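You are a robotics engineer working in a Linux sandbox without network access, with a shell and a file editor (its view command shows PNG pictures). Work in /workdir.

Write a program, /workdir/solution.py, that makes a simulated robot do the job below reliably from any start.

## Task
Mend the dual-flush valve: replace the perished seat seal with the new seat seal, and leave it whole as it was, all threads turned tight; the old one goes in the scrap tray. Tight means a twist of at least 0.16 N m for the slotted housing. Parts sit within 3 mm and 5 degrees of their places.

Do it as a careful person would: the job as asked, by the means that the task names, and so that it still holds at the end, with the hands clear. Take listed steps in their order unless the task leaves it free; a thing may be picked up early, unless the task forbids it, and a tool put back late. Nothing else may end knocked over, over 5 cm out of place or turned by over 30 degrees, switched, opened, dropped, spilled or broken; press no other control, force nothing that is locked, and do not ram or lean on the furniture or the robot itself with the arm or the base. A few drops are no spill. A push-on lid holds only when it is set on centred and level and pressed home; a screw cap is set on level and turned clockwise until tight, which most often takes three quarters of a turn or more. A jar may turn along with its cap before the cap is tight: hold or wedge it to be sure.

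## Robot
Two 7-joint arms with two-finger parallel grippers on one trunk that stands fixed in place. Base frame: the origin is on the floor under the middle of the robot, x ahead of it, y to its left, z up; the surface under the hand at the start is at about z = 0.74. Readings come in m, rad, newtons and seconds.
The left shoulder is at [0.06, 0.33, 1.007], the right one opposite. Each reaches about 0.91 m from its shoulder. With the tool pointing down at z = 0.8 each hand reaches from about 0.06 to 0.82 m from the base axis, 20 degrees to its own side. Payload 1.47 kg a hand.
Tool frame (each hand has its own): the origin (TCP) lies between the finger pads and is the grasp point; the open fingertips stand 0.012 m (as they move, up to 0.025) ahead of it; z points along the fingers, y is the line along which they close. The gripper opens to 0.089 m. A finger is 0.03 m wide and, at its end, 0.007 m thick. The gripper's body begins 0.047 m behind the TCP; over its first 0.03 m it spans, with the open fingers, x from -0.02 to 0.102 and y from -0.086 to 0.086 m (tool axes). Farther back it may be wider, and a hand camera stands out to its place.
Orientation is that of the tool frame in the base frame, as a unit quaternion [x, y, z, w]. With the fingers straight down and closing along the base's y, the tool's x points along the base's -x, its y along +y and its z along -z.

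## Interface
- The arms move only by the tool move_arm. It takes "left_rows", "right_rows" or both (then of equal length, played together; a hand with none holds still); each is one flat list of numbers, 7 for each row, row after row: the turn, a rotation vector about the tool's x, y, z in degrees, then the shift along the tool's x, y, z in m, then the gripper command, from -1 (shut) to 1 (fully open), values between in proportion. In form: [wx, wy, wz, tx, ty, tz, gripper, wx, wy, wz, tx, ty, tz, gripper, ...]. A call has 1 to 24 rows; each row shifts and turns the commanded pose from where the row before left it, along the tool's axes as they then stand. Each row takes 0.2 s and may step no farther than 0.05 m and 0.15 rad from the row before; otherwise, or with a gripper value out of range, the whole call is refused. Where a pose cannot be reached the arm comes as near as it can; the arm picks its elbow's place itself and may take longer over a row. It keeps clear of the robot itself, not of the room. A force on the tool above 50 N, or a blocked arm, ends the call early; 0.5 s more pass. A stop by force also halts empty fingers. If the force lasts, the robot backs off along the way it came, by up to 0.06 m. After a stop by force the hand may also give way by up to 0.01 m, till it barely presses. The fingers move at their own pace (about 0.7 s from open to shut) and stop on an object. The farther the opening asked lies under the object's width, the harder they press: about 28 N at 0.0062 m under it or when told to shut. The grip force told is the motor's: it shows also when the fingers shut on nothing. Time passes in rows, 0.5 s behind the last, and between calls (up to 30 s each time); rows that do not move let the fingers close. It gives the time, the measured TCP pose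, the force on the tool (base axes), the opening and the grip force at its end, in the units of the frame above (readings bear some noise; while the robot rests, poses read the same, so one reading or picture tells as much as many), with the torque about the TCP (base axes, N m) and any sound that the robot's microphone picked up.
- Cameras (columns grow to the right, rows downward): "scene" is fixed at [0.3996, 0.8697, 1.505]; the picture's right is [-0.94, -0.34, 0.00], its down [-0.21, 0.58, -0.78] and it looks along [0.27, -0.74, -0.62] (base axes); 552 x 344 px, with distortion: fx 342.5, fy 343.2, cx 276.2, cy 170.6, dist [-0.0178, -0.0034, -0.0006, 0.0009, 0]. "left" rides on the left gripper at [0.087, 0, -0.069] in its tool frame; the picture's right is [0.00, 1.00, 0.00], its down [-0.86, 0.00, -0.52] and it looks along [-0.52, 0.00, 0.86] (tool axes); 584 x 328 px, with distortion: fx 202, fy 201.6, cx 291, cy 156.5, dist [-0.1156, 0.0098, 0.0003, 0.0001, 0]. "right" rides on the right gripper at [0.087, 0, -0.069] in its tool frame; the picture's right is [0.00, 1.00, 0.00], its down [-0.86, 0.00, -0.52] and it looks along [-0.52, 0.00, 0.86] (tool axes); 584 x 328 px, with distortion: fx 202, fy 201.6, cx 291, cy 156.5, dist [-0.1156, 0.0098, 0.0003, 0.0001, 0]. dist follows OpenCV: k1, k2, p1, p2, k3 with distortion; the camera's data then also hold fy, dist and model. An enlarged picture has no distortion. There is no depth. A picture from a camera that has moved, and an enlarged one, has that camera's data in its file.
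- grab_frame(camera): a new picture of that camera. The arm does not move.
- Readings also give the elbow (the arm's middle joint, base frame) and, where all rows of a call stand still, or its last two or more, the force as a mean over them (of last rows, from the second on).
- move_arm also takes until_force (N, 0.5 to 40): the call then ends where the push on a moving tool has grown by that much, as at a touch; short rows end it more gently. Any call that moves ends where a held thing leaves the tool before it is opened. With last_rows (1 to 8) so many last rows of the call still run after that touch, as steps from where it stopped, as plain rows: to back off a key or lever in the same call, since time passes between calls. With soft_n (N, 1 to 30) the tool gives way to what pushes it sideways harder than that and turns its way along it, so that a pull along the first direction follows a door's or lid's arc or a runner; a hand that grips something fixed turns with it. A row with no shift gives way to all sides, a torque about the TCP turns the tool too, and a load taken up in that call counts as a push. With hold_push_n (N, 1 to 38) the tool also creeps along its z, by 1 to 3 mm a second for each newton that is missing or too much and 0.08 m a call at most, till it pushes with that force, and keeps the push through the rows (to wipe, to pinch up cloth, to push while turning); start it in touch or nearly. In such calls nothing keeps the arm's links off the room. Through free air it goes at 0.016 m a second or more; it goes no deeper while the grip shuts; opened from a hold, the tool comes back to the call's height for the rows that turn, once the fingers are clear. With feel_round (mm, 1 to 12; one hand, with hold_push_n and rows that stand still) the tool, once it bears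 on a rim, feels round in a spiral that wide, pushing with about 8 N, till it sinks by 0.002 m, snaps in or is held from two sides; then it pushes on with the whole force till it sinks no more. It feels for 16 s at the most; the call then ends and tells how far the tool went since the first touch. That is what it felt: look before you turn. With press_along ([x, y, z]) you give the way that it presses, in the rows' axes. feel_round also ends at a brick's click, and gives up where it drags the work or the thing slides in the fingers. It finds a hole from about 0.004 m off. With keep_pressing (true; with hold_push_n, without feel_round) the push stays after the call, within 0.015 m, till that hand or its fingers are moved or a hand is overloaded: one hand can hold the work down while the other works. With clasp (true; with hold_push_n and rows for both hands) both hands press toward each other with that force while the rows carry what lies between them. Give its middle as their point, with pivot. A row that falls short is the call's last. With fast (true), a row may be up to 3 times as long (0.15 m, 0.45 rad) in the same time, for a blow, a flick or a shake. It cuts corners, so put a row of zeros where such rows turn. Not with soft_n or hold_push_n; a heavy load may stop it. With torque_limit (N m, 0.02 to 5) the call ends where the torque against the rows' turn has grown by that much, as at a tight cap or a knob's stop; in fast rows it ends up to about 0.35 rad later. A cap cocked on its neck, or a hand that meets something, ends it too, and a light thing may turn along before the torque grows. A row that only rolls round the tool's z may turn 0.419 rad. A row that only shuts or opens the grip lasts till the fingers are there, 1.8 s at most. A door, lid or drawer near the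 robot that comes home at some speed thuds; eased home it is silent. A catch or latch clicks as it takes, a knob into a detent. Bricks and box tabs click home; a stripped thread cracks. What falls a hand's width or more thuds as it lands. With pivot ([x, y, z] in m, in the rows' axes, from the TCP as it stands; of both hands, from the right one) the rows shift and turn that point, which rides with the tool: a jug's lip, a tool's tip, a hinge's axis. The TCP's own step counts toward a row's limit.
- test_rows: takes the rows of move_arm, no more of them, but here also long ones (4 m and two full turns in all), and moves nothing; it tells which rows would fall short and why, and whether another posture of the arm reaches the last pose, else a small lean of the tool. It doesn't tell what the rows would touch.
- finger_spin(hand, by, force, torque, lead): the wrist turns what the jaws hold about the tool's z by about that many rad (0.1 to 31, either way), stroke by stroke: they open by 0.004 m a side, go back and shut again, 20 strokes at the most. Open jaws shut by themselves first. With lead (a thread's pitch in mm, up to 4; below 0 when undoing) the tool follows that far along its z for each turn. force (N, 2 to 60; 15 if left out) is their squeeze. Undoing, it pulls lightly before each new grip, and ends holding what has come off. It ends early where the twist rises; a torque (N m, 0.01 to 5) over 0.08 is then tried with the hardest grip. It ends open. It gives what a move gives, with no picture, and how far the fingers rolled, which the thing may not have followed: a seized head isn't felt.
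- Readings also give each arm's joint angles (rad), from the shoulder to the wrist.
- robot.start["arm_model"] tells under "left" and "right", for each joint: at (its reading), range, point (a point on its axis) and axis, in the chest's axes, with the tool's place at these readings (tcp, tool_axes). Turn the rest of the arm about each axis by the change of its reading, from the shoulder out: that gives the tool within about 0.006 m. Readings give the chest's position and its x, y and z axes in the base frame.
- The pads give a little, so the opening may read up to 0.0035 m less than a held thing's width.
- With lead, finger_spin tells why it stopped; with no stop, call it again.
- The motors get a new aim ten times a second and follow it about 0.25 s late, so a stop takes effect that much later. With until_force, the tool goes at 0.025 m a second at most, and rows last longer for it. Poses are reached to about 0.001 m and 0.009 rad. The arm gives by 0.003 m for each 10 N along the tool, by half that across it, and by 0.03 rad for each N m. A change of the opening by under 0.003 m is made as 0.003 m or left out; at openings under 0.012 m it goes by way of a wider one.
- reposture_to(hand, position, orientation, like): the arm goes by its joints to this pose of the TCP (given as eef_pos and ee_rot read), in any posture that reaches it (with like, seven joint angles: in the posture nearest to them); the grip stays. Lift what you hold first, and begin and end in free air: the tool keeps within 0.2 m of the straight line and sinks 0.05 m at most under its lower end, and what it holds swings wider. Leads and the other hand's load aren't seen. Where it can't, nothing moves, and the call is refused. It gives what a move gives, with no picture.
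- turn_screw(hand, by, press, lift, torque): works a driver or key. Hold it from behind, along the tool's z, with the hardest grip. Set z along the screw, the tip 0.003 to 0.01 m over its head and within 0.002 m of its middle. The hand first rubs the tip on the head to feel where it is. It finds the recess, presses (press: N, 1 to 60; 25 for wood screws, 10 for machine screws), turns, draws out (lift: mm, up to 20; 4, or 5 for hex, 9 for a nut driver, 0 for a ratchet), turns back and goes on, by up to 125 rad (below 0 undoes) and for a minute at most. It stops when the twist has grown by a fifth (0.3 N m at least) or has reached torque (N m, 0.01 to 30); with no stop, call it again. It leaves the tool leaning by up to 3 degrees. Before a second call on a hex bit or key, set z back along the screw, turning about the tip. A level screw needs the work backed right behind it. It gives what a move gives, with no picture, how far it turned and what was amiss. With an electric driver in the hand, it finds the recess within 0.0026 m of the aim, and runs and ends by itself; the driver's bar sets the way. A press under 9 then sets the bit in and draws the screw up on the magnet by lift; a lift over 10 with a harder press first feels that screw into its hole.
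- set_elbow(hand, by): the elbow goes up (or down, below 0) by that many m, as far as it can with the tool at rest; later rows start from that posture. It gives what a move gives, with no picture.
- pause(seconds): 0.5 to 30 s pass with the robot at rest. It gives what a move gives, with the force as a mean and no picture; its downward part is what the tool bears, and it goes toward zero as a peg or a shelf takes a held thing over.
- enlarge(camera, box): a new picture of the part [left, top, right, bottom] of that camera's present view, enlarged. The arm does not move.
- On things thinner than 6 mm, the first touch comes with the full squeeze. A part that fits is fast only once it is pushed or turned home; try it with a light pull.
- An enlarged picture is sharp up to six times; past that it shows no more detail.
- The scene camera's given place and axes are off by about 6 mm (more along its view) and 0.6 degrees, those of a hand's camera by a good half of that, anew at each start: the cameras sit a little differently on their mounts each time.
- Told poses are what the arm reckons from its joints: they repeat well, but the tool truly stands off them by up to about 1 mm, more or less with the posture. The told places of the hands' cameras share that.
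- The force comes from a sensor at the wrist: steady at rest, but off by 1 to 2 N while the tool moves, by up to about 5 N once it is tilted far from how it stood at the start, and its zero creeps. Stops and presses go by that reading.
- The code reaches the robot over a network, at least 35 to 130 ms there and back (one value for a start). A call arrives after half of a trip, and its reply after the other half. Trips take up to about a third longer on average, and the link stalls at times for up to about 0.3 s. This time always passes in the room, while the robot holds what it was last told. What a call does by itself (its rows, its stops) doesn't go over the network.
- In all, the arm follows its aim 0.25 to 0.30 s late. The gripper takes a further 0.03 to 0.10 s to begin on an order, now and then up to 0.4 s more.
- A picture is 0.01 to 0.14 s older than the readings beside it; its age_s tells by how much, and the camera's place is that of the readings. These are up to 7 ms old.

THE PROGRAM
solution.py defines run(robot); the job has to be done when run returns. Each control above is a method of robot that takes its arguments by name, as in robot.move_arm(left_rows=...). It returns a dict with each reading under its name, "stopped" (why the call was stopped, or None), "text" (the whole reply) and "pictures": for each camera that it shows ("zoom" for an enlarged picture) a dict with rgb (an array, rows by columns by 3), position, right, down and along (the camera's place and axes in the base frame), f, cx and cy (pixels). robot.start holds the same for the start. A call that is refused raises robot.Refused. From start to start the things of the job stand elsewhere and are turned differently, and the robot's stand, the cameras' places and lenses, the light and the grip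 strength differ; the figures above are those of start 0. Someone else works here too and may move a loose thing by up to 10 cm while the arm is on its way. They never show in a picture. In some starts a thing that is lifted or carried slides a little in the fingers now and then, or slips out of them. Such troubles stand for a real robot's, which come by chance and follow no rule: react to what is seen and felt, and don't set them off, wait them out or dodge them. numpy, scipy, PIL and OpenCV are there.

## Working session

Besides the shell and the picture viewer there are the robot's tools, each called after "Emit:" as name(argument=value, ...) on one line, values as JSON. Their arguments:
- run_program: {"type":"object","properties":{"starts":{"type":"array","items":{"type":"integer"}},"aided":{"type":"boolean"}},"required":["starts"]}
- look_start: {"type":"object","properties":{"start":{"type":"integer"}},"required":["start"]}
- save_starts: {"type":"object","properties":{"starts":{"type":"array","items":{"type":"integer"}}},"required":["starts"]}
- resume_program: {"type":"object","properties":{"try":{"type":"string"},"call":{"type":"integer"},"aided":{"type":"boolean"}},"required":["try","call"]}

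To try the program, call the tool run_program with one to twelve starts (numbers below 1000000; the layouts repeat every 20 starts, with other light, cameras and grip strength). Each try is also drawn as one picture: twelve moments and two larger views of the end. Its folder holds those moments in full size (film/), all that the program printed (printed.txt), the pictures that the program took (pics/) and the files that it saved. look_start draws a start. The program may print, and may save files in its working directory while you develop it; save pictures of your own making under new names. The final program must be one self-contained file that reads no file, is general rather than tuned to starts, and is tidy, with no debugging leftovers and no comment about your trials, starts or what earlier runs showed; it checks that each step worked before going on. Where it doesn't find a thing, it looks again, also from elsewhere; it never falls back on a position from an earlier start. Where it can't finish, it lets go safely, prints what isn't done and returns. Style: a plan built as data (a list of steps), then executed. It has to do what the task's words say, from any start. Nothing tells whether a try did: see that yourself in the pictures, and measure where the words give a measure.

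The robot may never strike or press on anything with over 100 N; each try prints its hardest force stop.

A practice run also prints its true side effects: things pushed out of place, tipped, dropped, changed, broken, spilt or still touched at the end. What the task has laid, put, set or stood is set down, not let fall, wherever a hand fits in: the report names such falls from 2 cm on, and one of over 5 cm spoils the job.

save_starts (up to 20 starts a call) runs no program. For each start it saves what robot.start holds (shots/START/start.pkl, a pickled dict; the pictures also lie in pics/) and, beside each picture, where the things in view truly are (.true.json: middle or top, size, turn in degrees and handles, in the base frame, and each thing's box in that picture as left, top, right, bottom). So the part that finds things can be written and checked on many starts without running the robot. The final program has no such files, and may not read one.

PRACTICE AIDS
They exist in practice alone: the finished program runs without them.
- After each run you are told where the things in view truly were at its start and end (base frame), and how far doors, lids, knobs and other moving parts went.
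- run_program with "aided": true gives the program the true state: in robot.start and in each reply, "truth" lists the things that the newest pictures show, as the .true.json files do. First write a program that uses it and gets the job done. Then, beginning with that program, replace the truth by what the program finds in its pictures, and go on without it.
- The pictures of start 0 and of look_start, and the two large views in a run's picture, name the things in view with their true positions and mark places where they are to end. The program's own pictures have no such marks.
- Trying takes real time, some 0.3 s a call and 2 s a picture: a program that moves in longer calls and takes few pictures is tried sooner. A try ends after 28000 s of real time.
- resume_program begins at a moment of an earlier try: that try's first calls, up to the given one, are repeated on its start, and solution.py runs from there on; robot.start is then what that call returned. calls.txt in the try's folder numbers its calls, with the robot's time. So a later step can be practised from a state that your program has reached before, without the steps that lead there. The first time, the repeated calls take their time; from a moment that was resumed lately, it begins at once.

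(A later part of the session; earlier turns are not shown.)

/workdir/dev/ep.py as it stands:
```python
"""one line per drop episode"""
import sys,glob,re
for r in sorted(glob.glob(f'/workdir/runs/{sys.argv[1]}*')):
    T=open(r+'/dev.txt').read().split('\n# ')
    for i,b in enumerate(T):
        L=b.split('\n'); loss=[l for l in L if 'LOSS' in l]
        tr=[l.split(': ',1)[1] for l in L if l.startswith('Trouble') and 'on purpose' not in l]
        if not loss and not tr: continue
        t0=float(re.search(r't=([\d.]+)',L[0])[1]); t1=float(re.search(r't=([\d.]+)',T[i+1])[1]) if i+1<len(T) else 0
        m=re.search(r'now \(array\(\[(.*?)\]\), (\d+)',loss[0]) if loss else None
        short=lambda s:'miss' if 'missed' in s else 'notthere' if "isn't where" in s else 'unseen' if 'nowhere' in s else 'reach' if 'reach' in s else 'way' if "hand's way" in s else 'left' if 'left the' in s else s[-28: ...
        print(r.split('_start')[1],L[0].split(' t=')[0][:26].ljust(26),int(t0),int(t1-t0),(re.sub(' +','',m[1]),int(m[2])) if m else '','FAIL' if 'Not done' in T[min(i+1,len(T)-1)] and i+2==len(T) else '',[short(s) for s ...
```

Emit:
run_program(starts=[92,93,95,96,97,98,99,100,102,106], aided=true)

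```text
start 92: the program ran to its end; ended at 938 s after 764 calls; force stops 0; side effects: none; picture: runs/044_start92/film.png
truly, at the start (base frame, m): new seat seal middle [0.623, 0.573, 0.76], turned -108.0 degrees; stop collar middle [0.61, 0.26, 0.934], turned -90.0 degrees; slotted housing middle [0.61, 0.26, 0.865], turned -90.0 degrees; top cap middle [0.61, 0.26, 0.974], turned -90.0 degrees; scrap top [0.673, 0.004, 0.744], turned -80.0 degrees
truly, at the end (base frame, m): new seat seal middle [0.623, 0.573, 0.76], turned -108.0 degrees; lift disc middle [0.31, -0.179, 0.748], turned -147.0 degrees; half-flush float middle [0.431, -0.14, 0.76], turned -137.0 degrees; ballast ring middle [0.51, 0.441, 0.746], turned -70.0 degrees; stop collar middle [0.43, -0.001, 0.749], turned -33.0 degrees; slotted housing middle [0.411, 0.662, 0.8], turned -24.0 degrees; top cap middle [0.49, 0.099, 0.751], turned -111.0 degrees; perished seat seal middle [0.328, -0.063, 0.744], turned 124.0 degrees; scrap top [0.675, 0.001, 0.744], turned -81.0 degrees
Trouble while trying to lay the perished seal in the scrap tray: something is in the hand's way
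Trouble while trying to lay the perished seal in the scrap tray: something is in the hand's way
Trouble while trying to lay the perished seal in the scrap tray: the perished seat seal is nowhere to be seen
Trouble while trying to lay the perished seal in the scrap tray: the perished seat seal is nowhere to be seen
Trouble while trying to lay the perished seal in the scrap tray: the perished seat seal is nowhere to be seen
Trouble while trying to lay the perished seal in the scrap tray: the perished seat seal is nowhere to be seen
Trouble while trying to lay the perished seal in the scrap tray: the perished seat seal is nowhere to be seen
Not done: lay the perished seal in the scrap tray; see that the valve stands where it stood; fit the new seal; fit the lift disc; fit the float; fit the ballast ring; fit

start 93: the program ran to its end; ended at 1353 s after 1043 calls; force stops 0; side effects: dv float on the floor; picture: runs/044_start93/film.png
truly, at the start (base frame, m): new seat seal middle [0.723, 0.448, 0.76], turned -121.0 degrees; stop collar middle [0.71, 0.16, 0.934], turned -90.0 degrees; slotted housing middle [0.71, 0.16, 0.865], turned -90.0 degrees; top cap middle [0.71, 0.16, 0.974], turned -90.0 degrees; scrap top [0.703, -0.156, 0.744], turned -112.0 degrees
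truly, at the end (base frame, m): new seat seal middle [0.709, 0.16, 0.825], turned -6.0 degrees; lift disc middle [0.711, 0.16, 0.837], turned -96.0 degrees; ballast ring middle [0.572, 0.32, 0.746], turned -76.0 degrees; stop collar middle [0.571, 0.001, 0.749], turned -145.0 degrees; slotted housing middle [0.512, 0.541, 0.8], turned 168.0 degrees; top cap middle [0.53, 0.159, 0.751], turned -95.0 degrees; perished seat seal middle [0.698, -0.158, 0.748], turned 74.0 degrees; scrap top [0.705, -0.155, 0.744], turned -112.0 degrees
Trouble while trying to fit the float: the half-flush float is nowhere to be seen
Trouble while trying to fit the float: the half-flush float is nowhere to be seen
Trouble while trying to fit the float: the half-flush float is nowhere to be seen
Trouble while trying to fit the float: the half-flush float is nowhere to be seen
Trouble while trying to fit the float: the half-flush float is nowhere to be seen
Trouble while trying to fit the float: the half-flush float is nowhere to be seen
Trouble while trying to fit the float: the half-flush float is nowhere to be seen
Not done: fit the float; fit the ballast ring; fit the housing; screw the housing tight; fit the stop collar; press on the top cap

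start 95: the program ran to its end; ended at 1680 s after 1268 calls; force stops 0; side effects: dv collar on the floor; picture: runs/044_start95/film.png
truly, at the start (base frame, m): new seat seal middle [0.664, 0.159, 0.76], turned -109.0 degrees; stop collar middle [0.66, -0.09, 0.934], turned -90.0 degrees; slotted housing middle [0.66, -0.09, 0.865], turned -90.0 degrees; top cap middle [0.66, -0.09, 0.974], turned -90.0 degrees; scrap top [0.686, -0.385, 0.744], turned -80.0 degrees
truly, at the end (base frame, m): new seat seal middle [0.661, -0.09, 0.825], turned -83.0 degrees; slotted housing middle [0.66, -0.09, 0.865], turned -71.0 degrees; top cap middle [0.483, -0.089, 0.751], turned -81.0 degrees; perished seat seal middle [0.678, -0.387, 0.748], turned -145.0 degrees; scrap top [0.687, -0.386, 0.744], turned -80.0 degrees
Trouble while trying to fit the stop collar: the stop collar is nowhere to be seen
Trouble while trying to fit the stop collar: the stop collar is nowhere to be seen
Trouble while trying to fit the stop collar: the stop collar is nowhere to be seen
Trouble while trying to fit the stop collar: the stop collar is nowhere to be seen
Trouble while trying to fit the stop collar: the stop collar is nowhere to be seen
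Trouble while trying to fit the stop collar: the stop collar is nowhere to be seen
Trouble while trying to fit the stop collar: the stop collar is nowhere to be seen
Not done: fit the stop collar; press on the top cap

start 96: the program ran to its end; ended at 1311 s after 895 calls; force stops 0; side effects: dv housing was dropped, not set down; dv weight was dropped, not set down; picture: runs/044_start96/film.png
truly, at the start (base frame, m): new seat seal middle [0.613, 0.221, 0.76], turned -112.0 degrees; stop collar middle [0.61, -0.09, 0.934], turned -90.0 degrees; slotted housing middle [0.61, -0.09, 0.865], turned -90.0 degrees; top cap middle [0.61, -0.09, 0.974], turned -90.0 degrees; scrap top [0.605, -0.351, 0.744], turned -94.0 degrees
truly, at the end (base frame, m): new seat seal middle [0.61, -0.09, 0.825], turned -138.0 degrees; stop collar middle [0.61, -0.089, 0.934], turned -60.0 degrees; slotted housing middle [0.61, -0.09, 0.865], turned 4.0 degrees; top cap middle [0.61, -0.09, 0.974], turned -93.0 degrees; perished seat seal middle [0.595, -0.351, 0.748], turned -120.0 degrees; scrap top [0.605, -0.351, 0.744], turned -94.0 degrees
Trouble while trying to fit the housing: the slotted housing isn't where it seemed to be
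Trouble while trying to fit the housing: something is in the hand's way
Trouble while trying to fit the housing: something is in the hand's way
Trouble while trying to fit the housing: something is in the hand's way
Trouble while trying to fit the housing: a pose was out of reach
Trouble while trying to fit the stop collar: dropped on purpose
Trouble while trying to fit the stop collar: the fingers missed the stop collar
The valve is mended.

start 97: the program ran to its end; ended at 604 s after 566 calls; force stops 0; side effects: dv collar on the floor; picture: runs/044_start97/film.png
truly, at the start (base frame, m): new seat seal middle [0.696, 0.206, 0.76], turned -103.0 degrees; stop collar middle [0.66, -0.09, 0.934], turned -90.0 degrees; slotted housing middle [0.66, -0.09, 0.865], turned -90.0 degrees; top cap middle [0.66, -0.09, 0.974], turned -90.0 degrees; scrap top [0.647, -0.353, 0.744], turned -95.0 degrees
truly, at the end (base frame, m): new seat seal middle [0.696, 0.206, 0.76], turned -103.0 degrees; slotted housing middle [0.66, -0.09, 0.865], turned -90.0 degrees; top cap middle [0.481, -0.089, 0.751], turned -83.0 degrees; perished seat seal middle [0.66, -0.09, 0.825], turned -90.0 degrees; scrap top [0.647, -0.353, 0.744], turned -95.0 degrees
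Trouble while trying to take off the stop collar: the stop collar is nowhere to be seen
Trouble while trying to take off the stop collar: the stop collar is nowhere to be seen
Trouble while trying to take off the stop collar: the stop collar is nowhere to be seen
Trouble while trying to take off the stop collar: the stop collar is nowhere to be seen
Trouble while trying to take off the stop collar: the stop collar is nowhere to be seen
Trouble while trying to take off the stop collar: the stop collar is nowhere to be seen
Trouble while trying to take off the stop collar: the stop collar is nowhere to be seen
Not done: take off the stop collar; unscrew the housing; take off the housing; take off the ballast ring; take off the float; take off the lift disc; lay the perished sea

start 98: the program ran to its end; ended at 1307 s after 902 calls; force stops 0; side effects: none; picture: runs/044_start98/film.png
truly, at the start (base frame, m): new seat seal middle [0.646, 0.307, 0.76], turned -70.0 degrees; stop collar middle [0.61, 0.01, 0.934], turned -90.0 degrees; slotted housing middle [0.61, 0.01, 0.865], turned -90.0 degrees; top cap middle [0.61, 0.01, 0.974], turned -90.0 degrees; scrap top [0.594, -0.237, 0.744], turned -67.0 degrees
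truly, at the end (base frame, m): new seat seal middle [0.61, 0.01, 0.825], turned 178.0 degrees; lift disc middle [0.611, 0.009, 0.837], turned -10.0 degrees; stop collar middle [0.61, 0.01, 0.934], turned -90.0 degrees; slotted housing middle [0.61, 0.01, 0.865], turned -128.0 degrees; top cap middle [0.61, 0.01, 0.974], turned -126.0 degrees; perished seat seal middle [0.591, -0.259, 0.748], turned -116.0 degrees; scrap top [0.602, -0.256, 0.744], turned -72.0 degrees
Trouble while trying to fit the new seal: dropped on purpose
Trouble while trying to fit the lift disc: dropped on purpose
Trouble while trying to fit the float: dropped on purpose
Trouble while trying to fit the ballast ring: dropped on purpose
Trouble while trying to fit the housing: dropped on purpose
Trouble while trying to fit the housing: something is in the hand's way
Trouble while trying to fit the housing: the slotted housing isn't where it seemed to be
The valve is mended.

start 99: the program ran to its end; ended at 1592 s after 1231 calls; force stops 0; side effects: none; picture: runs/044_start99/film.png
truly, at the start (base frame, m): new seat seal middle [0.658, 0.099, 0.76], turned -81.0 degrees; stop collar middle [0.66, -0.19, 0.934], turned -90.0 degrees; slotted housing middle [0.66, -0.19, 0.865], turned -90.0 degrees; top cap middle [0.66, -0.19, 0.974], turned -90.0 degrees; scrap top [0.641, -0.515, 0.744], turned -76.0 degrees
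truly, at the end (base frame, m): new seat seal middle [0.658, 0.099, 0.76], turned -81.0 degrees; lift disc middle [0.66, -0.19, 0.837], turned -90.0 degrees; half-flush float middle [0.66, -0.19, 0.865], turned -90.0 degrees; ballast ring middle [0.544, -0.192, 0.758], turned 83.0 degrees; stop collar middle [0.52, -0.35, 0.749], turned -104.0 degrees; slotted housing middle [0.458, 0.228, 0.8], turned -102.0 degrees; top cap middle [0.482, -0.13, 0.751], turned 53.0 degrees; perished seat seal middle [0.66, -0.19, 0.825], turned -90.0 degrees; scrap top [0.641, -0.515, 0.744], turned -76.0 degrees
Trouble while trying to take off the ballast ring: the ballast ring isn't where it seemed to be
Trouble while trying to take off the ballast ring: the ballast ring isn't where it seemed to be
Trouble while trying to take off the ballast ring: the hand can't get at the place of the ballast ring
Trouble while trying to take off the ballast ring: the hand can't get at the place of the ballast ring
Trouble while trying to take off the ballast ring: the ballast ring isn't where it seemed to be
Trouble while trying to take off the ballast ring: the hand can't get at the place of the ballast ring
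Trouble while trying to take off the ballast ring: the ballast ring isn't where it seemed to be
Not done: take off the ballast ring; take off the float; take off the lift disc; lay the perished seal in the scrap tray; see that the valve stands where it stood; fit th

start 100: the program ran to its end; ended at 1638 s after 1292 calls; force stops 0; side effects: dv weight on the floor; picture: runs/044_start100/film.png
truly, at the start (base frame, m): new seat seal middle [0.623, 0.455, 0.76], turned -83.0 degrees; stop collar middle [0.61, 0.16, 0.934], turned -90.0 degrees; slotted housing middle [0.61, 0.16, 0.865], turned -90.0 degrees; top cap middle [0.61, 0.16, 0.974], turned -90.0 degrees; scrap top [0.612, -0.101, 0.744], turned -57.0 degrees
truly, at the end (base frame, m): new seat seal middle [0.609, 0.16, 0.825], turned -117.0 degrees; lift disc middle [0.611, 0.161, 0.837], turned -122.0 degrees; half-flush float middle [0.609, 0.16, 0.865], turned 179.0 degrees; stop collar middle [0.392, -0.078, 0.749], turned -125.0 degrees; slotted housing middle [0.451, -0.24, 0.8], turned -114.0 degrees; top cap middle [0.451, 0.041, 0.751], turned -109.0 degrees; perished seat seal middle [0.612, -0.101, 0.748], turned -112.0 degrees; scrap top [0.617, -0.109, 0.744], turned -57.0 degrees
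Trouble while trying to fit the ballast ring: the ballast ring isn't where it seemed to be
Trouble while trying to fit the ballast ring: the ballast ring isn't where it seemed to be
Trouble while trying to fit the ballast ring: the ballast ring doesn't sit right in the fingers
Trouble while trying to fit the ballast ring: the ballast ring doesn't sit right in the fingers
Trouble while trying to fit the ballast ring: the ballast ring isn't where it seemed to be
Trouble while trying to fit the ballast ring: the ballast ring isn't where it seemed to be
Trouble while trying to fit the ballast ring: the ballast ring isn't where it seemed to be
Not done: fit the ballast ring; fit the housing; screw the housing tight; fit the stop collar; press on the top cap

start 102: the program ran to its end; ended at 979 s after 686 calls; force stops 0; side effects: none; picture: runs/044_start102/film.png
truly, at the start (base frame, m): new seat seal middle [0.599, 0.245, 0.76], turned -64.0 degrees; stop collar middle [0.61, -0.04, 0.934], turned -90.0 degrees; slotted housing middle [0.61, -0.04, 0.865], turned -90.0 degrees; top cap middle [0.61, -0.04, 0.974], turned -90.0 degrees; scrap top [0.649, -0.351, 0.744], turned -115.0 degrees
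truly, at the end (base frame, m): new seat seal middle [0.61, -0.039, 0.825], turned -89.0 degrees; stop collar middle [0.609, -0.04, 0.934], turned -71.0 degrees; slotted housing middle [0.61, -0.04, 0.865], turned -70.0 degrees; top cap middle [0.61, -0.04, 0.974], turned -65.0 degrees; perished seat seal middle [0.641, -0.349, 0.748], turned -120.0 degrees; scrap top [0.649, -0.351, 0.744], turned -115.0 degrees
Trouble while trying to take off the float: dropped on purpose
Trouble while trying to take off the float: the half-flush float isn't where it seemed to be
Trouble while trying to take off the lift disc: dropped on purpose
Trouble while trying to fit the float: dropped on purpose
Trouble while trying to fit the stop collar: dropped on purpose
Trouble while trying to press on the top cap: dropped on purpose
Trouble while trying to press on the top cap: the fingers missed the top cap
The valve is mended.

start 106: the program ran to its end; ended at 794 s after 684 calls; force stops 0; side effects: dv float on the floor; picture: runs/044_start106/film.png
truly, at the start (base frame, m): new seat seal middle [0.654, -0.029, 0.76], turned -91.0 degrees; stop collar middle [0.61, -0.34, 0.934], turned -90.0 degrees; slotted housing middle [0.61, -0.34, 0.865], turned -90.0 degrees; top cap middle [0.61, -0.34, 0.974], turned -90.0 degrees; perished seat seal middle [0.61, -0.34, 0.825], turned -90.0 degrees; scrap top [0.592, -0.584, 0.744], turned -75.0 degrees
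truly, at the end (base frame, m): 
Trouble while trying to take off the float: the half-flush float is nowhere to be seen
Trouble while trying to take off the float: the half-flush float is nowhere to be seen
Trouble while trying to take off the float: the half-flush float is nowhere to be seen
Trouble while trying to take off the float: the half-flush float is nowhere to be seen
Trouble while trying to take off the float: the half-flush float is nowhere to be seen
Trouble while trying to take off the float: the half-flush float is nowhere to be seen
Trouble while trying to take off the float: the half-flush float is nowhere to be seen
Not done: take off the float; take off the lift disc; lay the perished seal in the scrap tray; see that the valve stands where it stood; fit the new seal; fit the lift di
```

```bash
cd /workdir; python3 dev/ep.py 044 | cut -c1-210; awk '/# fit the ballast ring/,/# screw/' runs/044_start96/dev.txt | grep -v slide | cut -c1-170
```

```text
100 take off the stop collar   46 64 ('-0.125,-0.132,0.009', 0)  []
100 take off the lift disc     273 109 ('-0.141,-0.194,0.008', 0)  ['left']
100 fit the new seal           426 74 ('0.014,0.298,0.022', 8)  ['left']
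100 fit the float              551 122 ('-0.029,-0.17,0.022', 90)  []
100 fit the ballast ring       674 959 ('0.388,0.001,-0.734', 179) FAIL ['notthere', 'notthere', "n't sit right in the fingers", "n't sit right in the fingers", 'notthere', 'notthere', 'notthere']
102 take off the float         199 137 ('-0.155,0.228,0.023', 90)  ['notthere']
102 take off the lift disc     336 71 ('-0.001,-0.,0.097', 0)  []
102 fit the float              564 76 ('-0.136,0.195,0.02', 180)  []
102 fit the stop collar        790 93 ('-0.242,-0.14,0.009', 0)  []
102 press on the top cap       884 89 ('-0.107,-0.177,0.011', 0)  ['miss']
106 take off the ballast ring  165 68 ('-0.198,0.236,0.006', 180)  []
106 take off the float         234 556 ('0.003,1.377,-0.717', 90) FAIL ['unseen', 'unseen', 'unseen', 'unseen', 'unseen', 'unseen', 'unseen']
92 take off the stop collar   47 63 ('-0.077,-0.134,0.009', 180)  []
92 lay the perished seal in t 319 615 ('0.08,-0.148,0.004', 0) FAIL ['way', 'way', 'unseen', 'unseen', 'unseen', 'unseen', 'unseen']
93 take off the stop collar   46 60 ('-0.118,-0.184,0.009', 0)  []
93 take off the housing       160 195 ('0.043,0.128,0.029', 90)  []
93 lay the perished seal in t 459 137 ('0.025,-0.112,0.004', 180)  []
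93 fit the new seal           605 137 ('-0.354,0.198,0.024', 90)  []
93 fit the float              796 552 ('-0.816,-0.457,-0.717', 90) FAIL ['unseen', 'unseen', 'unseen', 'unseen', 'unseen', 'unseen', 'unseen']
95 take off the top cap       20 59 ('-0.072,-0.002,0.029', 0)  []
95 take off the stop collar   79 66 ('-0.053,-0.056,0.027', 0)  []
95 take off the lift disc     312 68 ('-0.062,-0.137,0.008', 0)  []
95 lay the perished seal in t 380 122 ('-0.019,-0.113,0.004', 0)  []
95 fit the new seal           506 103 ('-0.001,0.128,0.004', 0)  ['miss']
95 fit the float              661 80 ('-0.149,0.156,0.02', 0)  []
95 fit the ballast ring       741 96 ('-0.127,0.128,0.006', 0)  ['miss']
95 fit the housing            837 197 ('-0.208,0.336,0.029', 90)  []
95 fit the stop collar        1089 584 ('-0.112,-1.837,-0.721', 90) FAIL ['unseen', 'unseen', 'unseen', 'unseen', 'unseen', 'unseen', 'unseen']
96 take off the stop collar   50 67 ('-0.33,0.341,0.009', 0)  []
96 take off the housing       172 130 ('-0.379,0.316,0.029', 90)  []
96 take off the ballast ring  302 64 ('-0.061,0.047,0.024', 0)  []
96 take off the lift disc     404 71 ('-0.134,0.272,0.008', 0)  []
96 fit the ballast ring       683 82 ('-0.139,0.102,0.006', 0)  []
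96 fit the housing            765 351 ('-0.078,0.07,0.047', 90)  ['notthere', 'way', 'way', 'way', 'reach']
96 fit the stop collar        1174 92 ('-0.052,0.1,0.009', 180)  ['miss']
97 take off the stop collar   45 553 ('-0.29,-0.03,-0.731', 0) FAIL ['unseen', 'unseen', 'unseen', 'unseen', 'unseen', 'unseen', 'unseen']
98 take off the top cap       18 60 ('-0.226,-0.032,0.011', 0)  []
98 take off the lift disc     272 79 ('-0.04,0.115,0.008', 0)  []
98 fit the new seal           407 81 ('0.049,0.119,0.004', 180)  []
98 fit the lift disc          488 94 ('-0.066,0.228,0.008', 0)  []
98 fit the float              583 122 ('-0.136,-0.062,0.023', 90)  []
98 fit the ballast ring       705 188 ('-0.361,0.162,0.006', 0)  []
98 fit the housing            894 262 ('-0.075,-0.17,0.029', 90)  ['way', 'notthere']
99 take off the top cap       19 166 ('-0.237,0.024,0.01', 180)  []
99 take off the housing       273 129 ('-0.031,0.113,0.028', 90)  []
99 take off the ballast ring  403 1184 ('-0.117,-0.002,0.017', 90) FAIL ['notthere', 'notthere', 'he place of the ballast ring', 'he place of the ballast ring', 'notthere', 'he place of the ballast ring', 'nott
# fit the ballast ring t=683.1 call=458
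  spot ballast r t=688.6 q=0.94 tilt=0.0 err=[-1.6, 0.6, 0.3] T=0 yaw=1.0
  exam ballast r t=688.6 q=0.89 tilt=0.0 err=[-0.6, -0.3, -0.3] T=0 yaw=1.0
  choose right pick at [-0.27  0.2 ] d 0.52 lean 42 swing 16 room 41.8 cost 0.0 spent 1
  near ballast r t=698.0 q=0.86 tilt=0.0 err=[-1.3, 0.0, 0.9] T=0 yaw=1.0
  hand ballast r t=705.2 q=0.94 tilt=0.7 err=[-0.8, 0.7, 1.1] T=0 yaw=1.0
   ! t=711.2 ['heard: thud']
  DROP mode 1
Trouble while trying to fit the ballast ring: dropped on purpose
  LOSS ballast ring t 713.9 hand at [-0.059  0.044  0.277] now (array([-0.139,  0.102,  0.006]), 0) True
  mouth g=0.96 q=0.73 shift [0.5, 0.3, 0.0] err [0.7, 1.0, 0.3]
  spot ballast r t=721.3 q=0.91 tilt=0.0 err=[0.2, 0.2, 0.3] T=0 yaw=2.0
  exam ballast r t=721.3 q=0.94 tilt=0.0 err=[-0.9, 0.1, -0.5] T=0 yaw=2.0
  choose right pick at [-0.14  0.11] d 0.53 lean 42 swing 91 room 16.9 cost 0.0 spent 1
  near ballast r t=731.3 q=0.85 tilt=0.0 err=[0.5, -0.0, 0.3] T=0 yaw=2.0
  hand ballast r t=739.6 q=0.84 tilt=3.3 err=[2.4, 0.1, 0.1] T=0 yaw=2.0
  hand ballast r t=745.4 q=0.79 tilt=1.7 err=[2.8, 0.1, -1.1] T=1 yaw=63.0
  tubeseen g=1.00 q=0.98 shift [-0.1, -0.1, -0.2] err [0.1, 0.6, 0.1]
  entry stops 0 right True
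  down 5.6 [3.7 0.3 1.1] stops 2
  seat ballast r t=765.8 q=0.89 tilt=1.4 err=[1.2, 0.8, -1.5] T=0 yaw=63.0
     level -1.8
# fit the housing t=765.8 call=520
  spot slotted h t=770.1 q=1.00 tilt=0.0 err=[-0.1, -0.3, 0.3] T=0 yaw=0.0
  exam slotted h t=770.1 q=0.88 tilt=0.0 err=[0.3, -0.4, -0.9] T=0 yaw=0.0
  choose right pick at [-0.32  0.3 ] d 0.59 lean 42 swing 16 room 116.9 cost 0.0 spent 1
  near slotted h t=779.1 q=0.93 tilt=0.0 err=[-0.7, 0.8, 0.7] T=0 yaw=0.0
  hand slotted h t=787.6 q=0.92 tilt=0.2 err=[-0.5, 0.9, 0.8] T=0 yaw=-2.0
   ! t=792.5 ['heard: thud']
  DROP mode 1
Trouble while trying to fit the housing: dropped on purpose
  LOSS slotted housing t 795.1 hand at [-0.059  0.055  0.265] now (array([-0.078,  0.07 ,  0.047]), 90) True
  mouth g=0.94 q=0.76 shift [0.5, 0.1, 0.0] err [0.8, 0.8, 0.3]
  spot slotted h t=801.5 q=0.91 tilt=90.0 err=[0.2, 1.6, 0.9] T=90 yaw=50.0 ax=-40
  exam slotted h t=807.8 q=0.90 tilt=90.0 err=[-0.2, -0.8, -1.8] T=90 yaw=50.0 ax=-40
  choose right pick at [-0.11  0.1 ] d 0.55 lean 42 swing 78 room 26.1 cost 0.122 spent 1
  near slotted h t=816.8 NONE true=([0.532, -0.019, 0.787], 90) seen=True
Trouble while trying to fit the housing: the slotted housing isn't where it seemed to be
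  mouth g=0.95 q=0.74 shift [0.3, -0.0, 0.0] err [0.5, 0.7, 0.3]
  spot slotted h t=826.5 q=0.89 tilt=90.0 err=[2.6, 2.5, 0.9] T=90 yaw=50.0 ax=-40
  exam slotted h t=832.7 q=0.87 tilt=90.0 err=[-0.6, -1.4, -1.6] T=90 yaw=50.0 ax=-40
  choose right pick at [-0.11  0.09] d 0.55 lean 22 swing 77 room 27.9 cost 0.122 spent 2
  near slotted h t=841.4 q=0.92 tilt=90.0 err=[0.1, -0.3, -0.3] T=90 yaw=50.0 ax=-40
  closed gap 0.0583 [0.64, 0.5, 0.14, 1.91, -0.65, 0.81, -1.21]
  choose right lay at [-0.12 -0.42] d 0.47 lean 22 swing 95 room 30.5 cost 0.048 spent 1
  spot slotted h t=876.8 q=1.00 tilt=90.0 err=[-0.7, -0.8, 0.9] T=90 yaw=-26.0 ax=-120
  exam slotted h t=882.1 q=0.98 tilt=90.0 err=[0.7, -2.1, -1.1] T=90 yaw=-26.0 ax=-118
  choose right pick at [-0.16 -0.5 ] d 0.47 lean -48 swing 85 room 181.0 cost 0.05 spent 1
  near slotted h t=891.9 q=0.96 tilt=90.0 err=[0.8, -0.1, 0.4] T=90 yaw=-26.0 ax=-118
Trouble while trying to fit the housing: something is in the hand's way
  mouth g=0.95 q=0.73 shift [0.3, -0.0, 0.0] err [0.6, 0.8, 0.3]
  spot slotted h t=909.4 q=1.00 tilt=90.0 err=[-0.5, 0.2, 0.9] T=90 yaw=-26.0 ax=-120
  exam slotted h t=914.8 q=0.98 tilt=90.0 err=[0.6, -2.1, -1.0] T=90 yaw=-26.0 ax=-119
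  choose right pick at [-0.16 -0.5 ] d 0.47 lean -48 swing 70 room 171.7 cost 0.058 spent 2
  near slotted h t=924.6 q=0.95 tilt=90.0 err=[0.6, -0.4, 0.4] T=90 yaw=-26.0 ax=-118
Trouble while trying to fit the housing: something is in the hand's way
  mouth g=0.95 q=0.74 shift [0.4, -0.1, 0.0] err [0.6, 0.7, 0.3]
  spot slotted h t=942.1 q=1.00 tilt=90.0 err=[-0.6, 0.2, 0.9] T=90 yaw=-26.0 ax=-120
  exam slotted h t=947.5 q=0.98 tilt=90.0 err=[-0.1, -1.5, -1.5] T=90 yaw=-26.0 ax=-118
   ! t=947.5 ['test_rows', 'right hand would fall short: row 1, 2 (row 1: joint 7 at its end (1 is at the shoulder); short by 0.091 m and 0.576 rad; another posture of th
   ! t=953.7 ['reposture_to', '']
  choose right pick at [-0.16 -0.5 ] d 0.47 lean 22 swing -95 room 175.5 cost 0.05 spent 3
  near slotted h t=960.4 q=0.85 tilt=90.0 err=[0.3, -0.1, 0.3] T=90 yaw=-26.0 ax=-118
Trouble while trying to fit the housing: something is in the hand's way
  mouth g=0.92 q=0.79 shift [-0.1, -0.2, 0.0] err [0.2, 0.6, 0.3]
   ! t=981.2 ['reposture_to', '']
  spot slotted h t=982.3 q=1.00 tilt=90.0 err=[0.1, 0.1, 0.9] T=90 yaw=-26.0 ax=-120
  exam slotted h t=987.4 q=0.98 tilt=90.0 err=[-0.4, -2.6, -1.2] T=90 yaw=-26.0 ax=-118
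  choose right pick at [-0.16 -0.5 ] d 0.47 lean -48 swing 100 room 170.3 cost 0.058 spent 4
  near slotted h t=998.5 q=0.96 tilt=90.0 err=[0.8, 0.2, 0.5] T=90 yaw=-26.0 ax=-118
  closed gap 0.0583 [1.04, -1.16, -1.94, 2.22, -0.38, 0.68, -1.55]
  choose right lay at [-0.25  0.31] d 0.63 lean 42 swing 16 room 91.6 cost 0.04 spent 1
  spot slotted h t=1035.8 q=1.00 tilt=0.0 err=[1.4, 1.2, 0.3] T=0 yaw=53.0
  exam slotted h t=1035.8 q=0.91 tilt=0.0 err=[1.5, 1.6, -1.5] T=0 yaw=53.0
  choose right pick at [-0.24  0.32] d 0.64 lean 42 swing 16 room 90.6 cost 0.0 spent 1
  near slotted h t=1045.3 q=0.81 tilt=0.0 err=[0.0, 0.3, 1.0] T=0 yaw=53.0
   ! t=1048.1 ['right hand out of reach, approached as far as the arm can: row 10 (row 10: joint 1 at its end (1 is at the shoulder); short by 0.004 m and 0.0 rad)']
Trouble while trying to fit the housing: a pose was out of reach
  mouth g=0.91 q=0.74 shift [0.7, -0.4, 0.0] err [1.0, 0.4, 0.3]
  spot slotted h t=1059.0 q=0.98 tilt=0.0 err=[1.7, 0.6, 0.3] T=0 yaw=53.0
  exam slotted h t=1059.0 q=0.81 tilt=0.0 err=[0.8, -0.1, -1.6] T=0 yaw=53.0
   ! t=1059.0 ['test_rows', 'right hand would fall short: row 1, 2 (row 1: joint 1 at its end (1 is at the shoulder); short by 0.032 m and 0.209 rad; another posture of t
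   ! t=1066.5 ['reposture_to', '']
  choose right pick at [-0.24  0.32] d 0.64 lean 42 swing 36 room 93.4 cost 0.0 spent 2
  near slotted h t=1072.5 q=0.93 tilt=0.0 err=[-0.7, 0.5, 0.9] T=0 yaw=53.0
  hand slotted h t=1081.1 q=0.90 tilt=0.0 err=[0.0, -0.1, 0.6] T=0 yaw=53.0
  hand slotted h t=1087.7 q=0.60 tilt=0.6 err=[-0.4, 0.4, 15.2] T=1 yaw=32.0
  entry stops 0 right True
  hand slotted h t=1111.0 q=0.93 tilt=0.2 err=[-0.2, 0.5, 0.6] T=0 yaw=32.0
  down 4.1 [ 1.1 -1.8 -0.2] stops 3
# screw the housing tight t=1117.4 call=756
```

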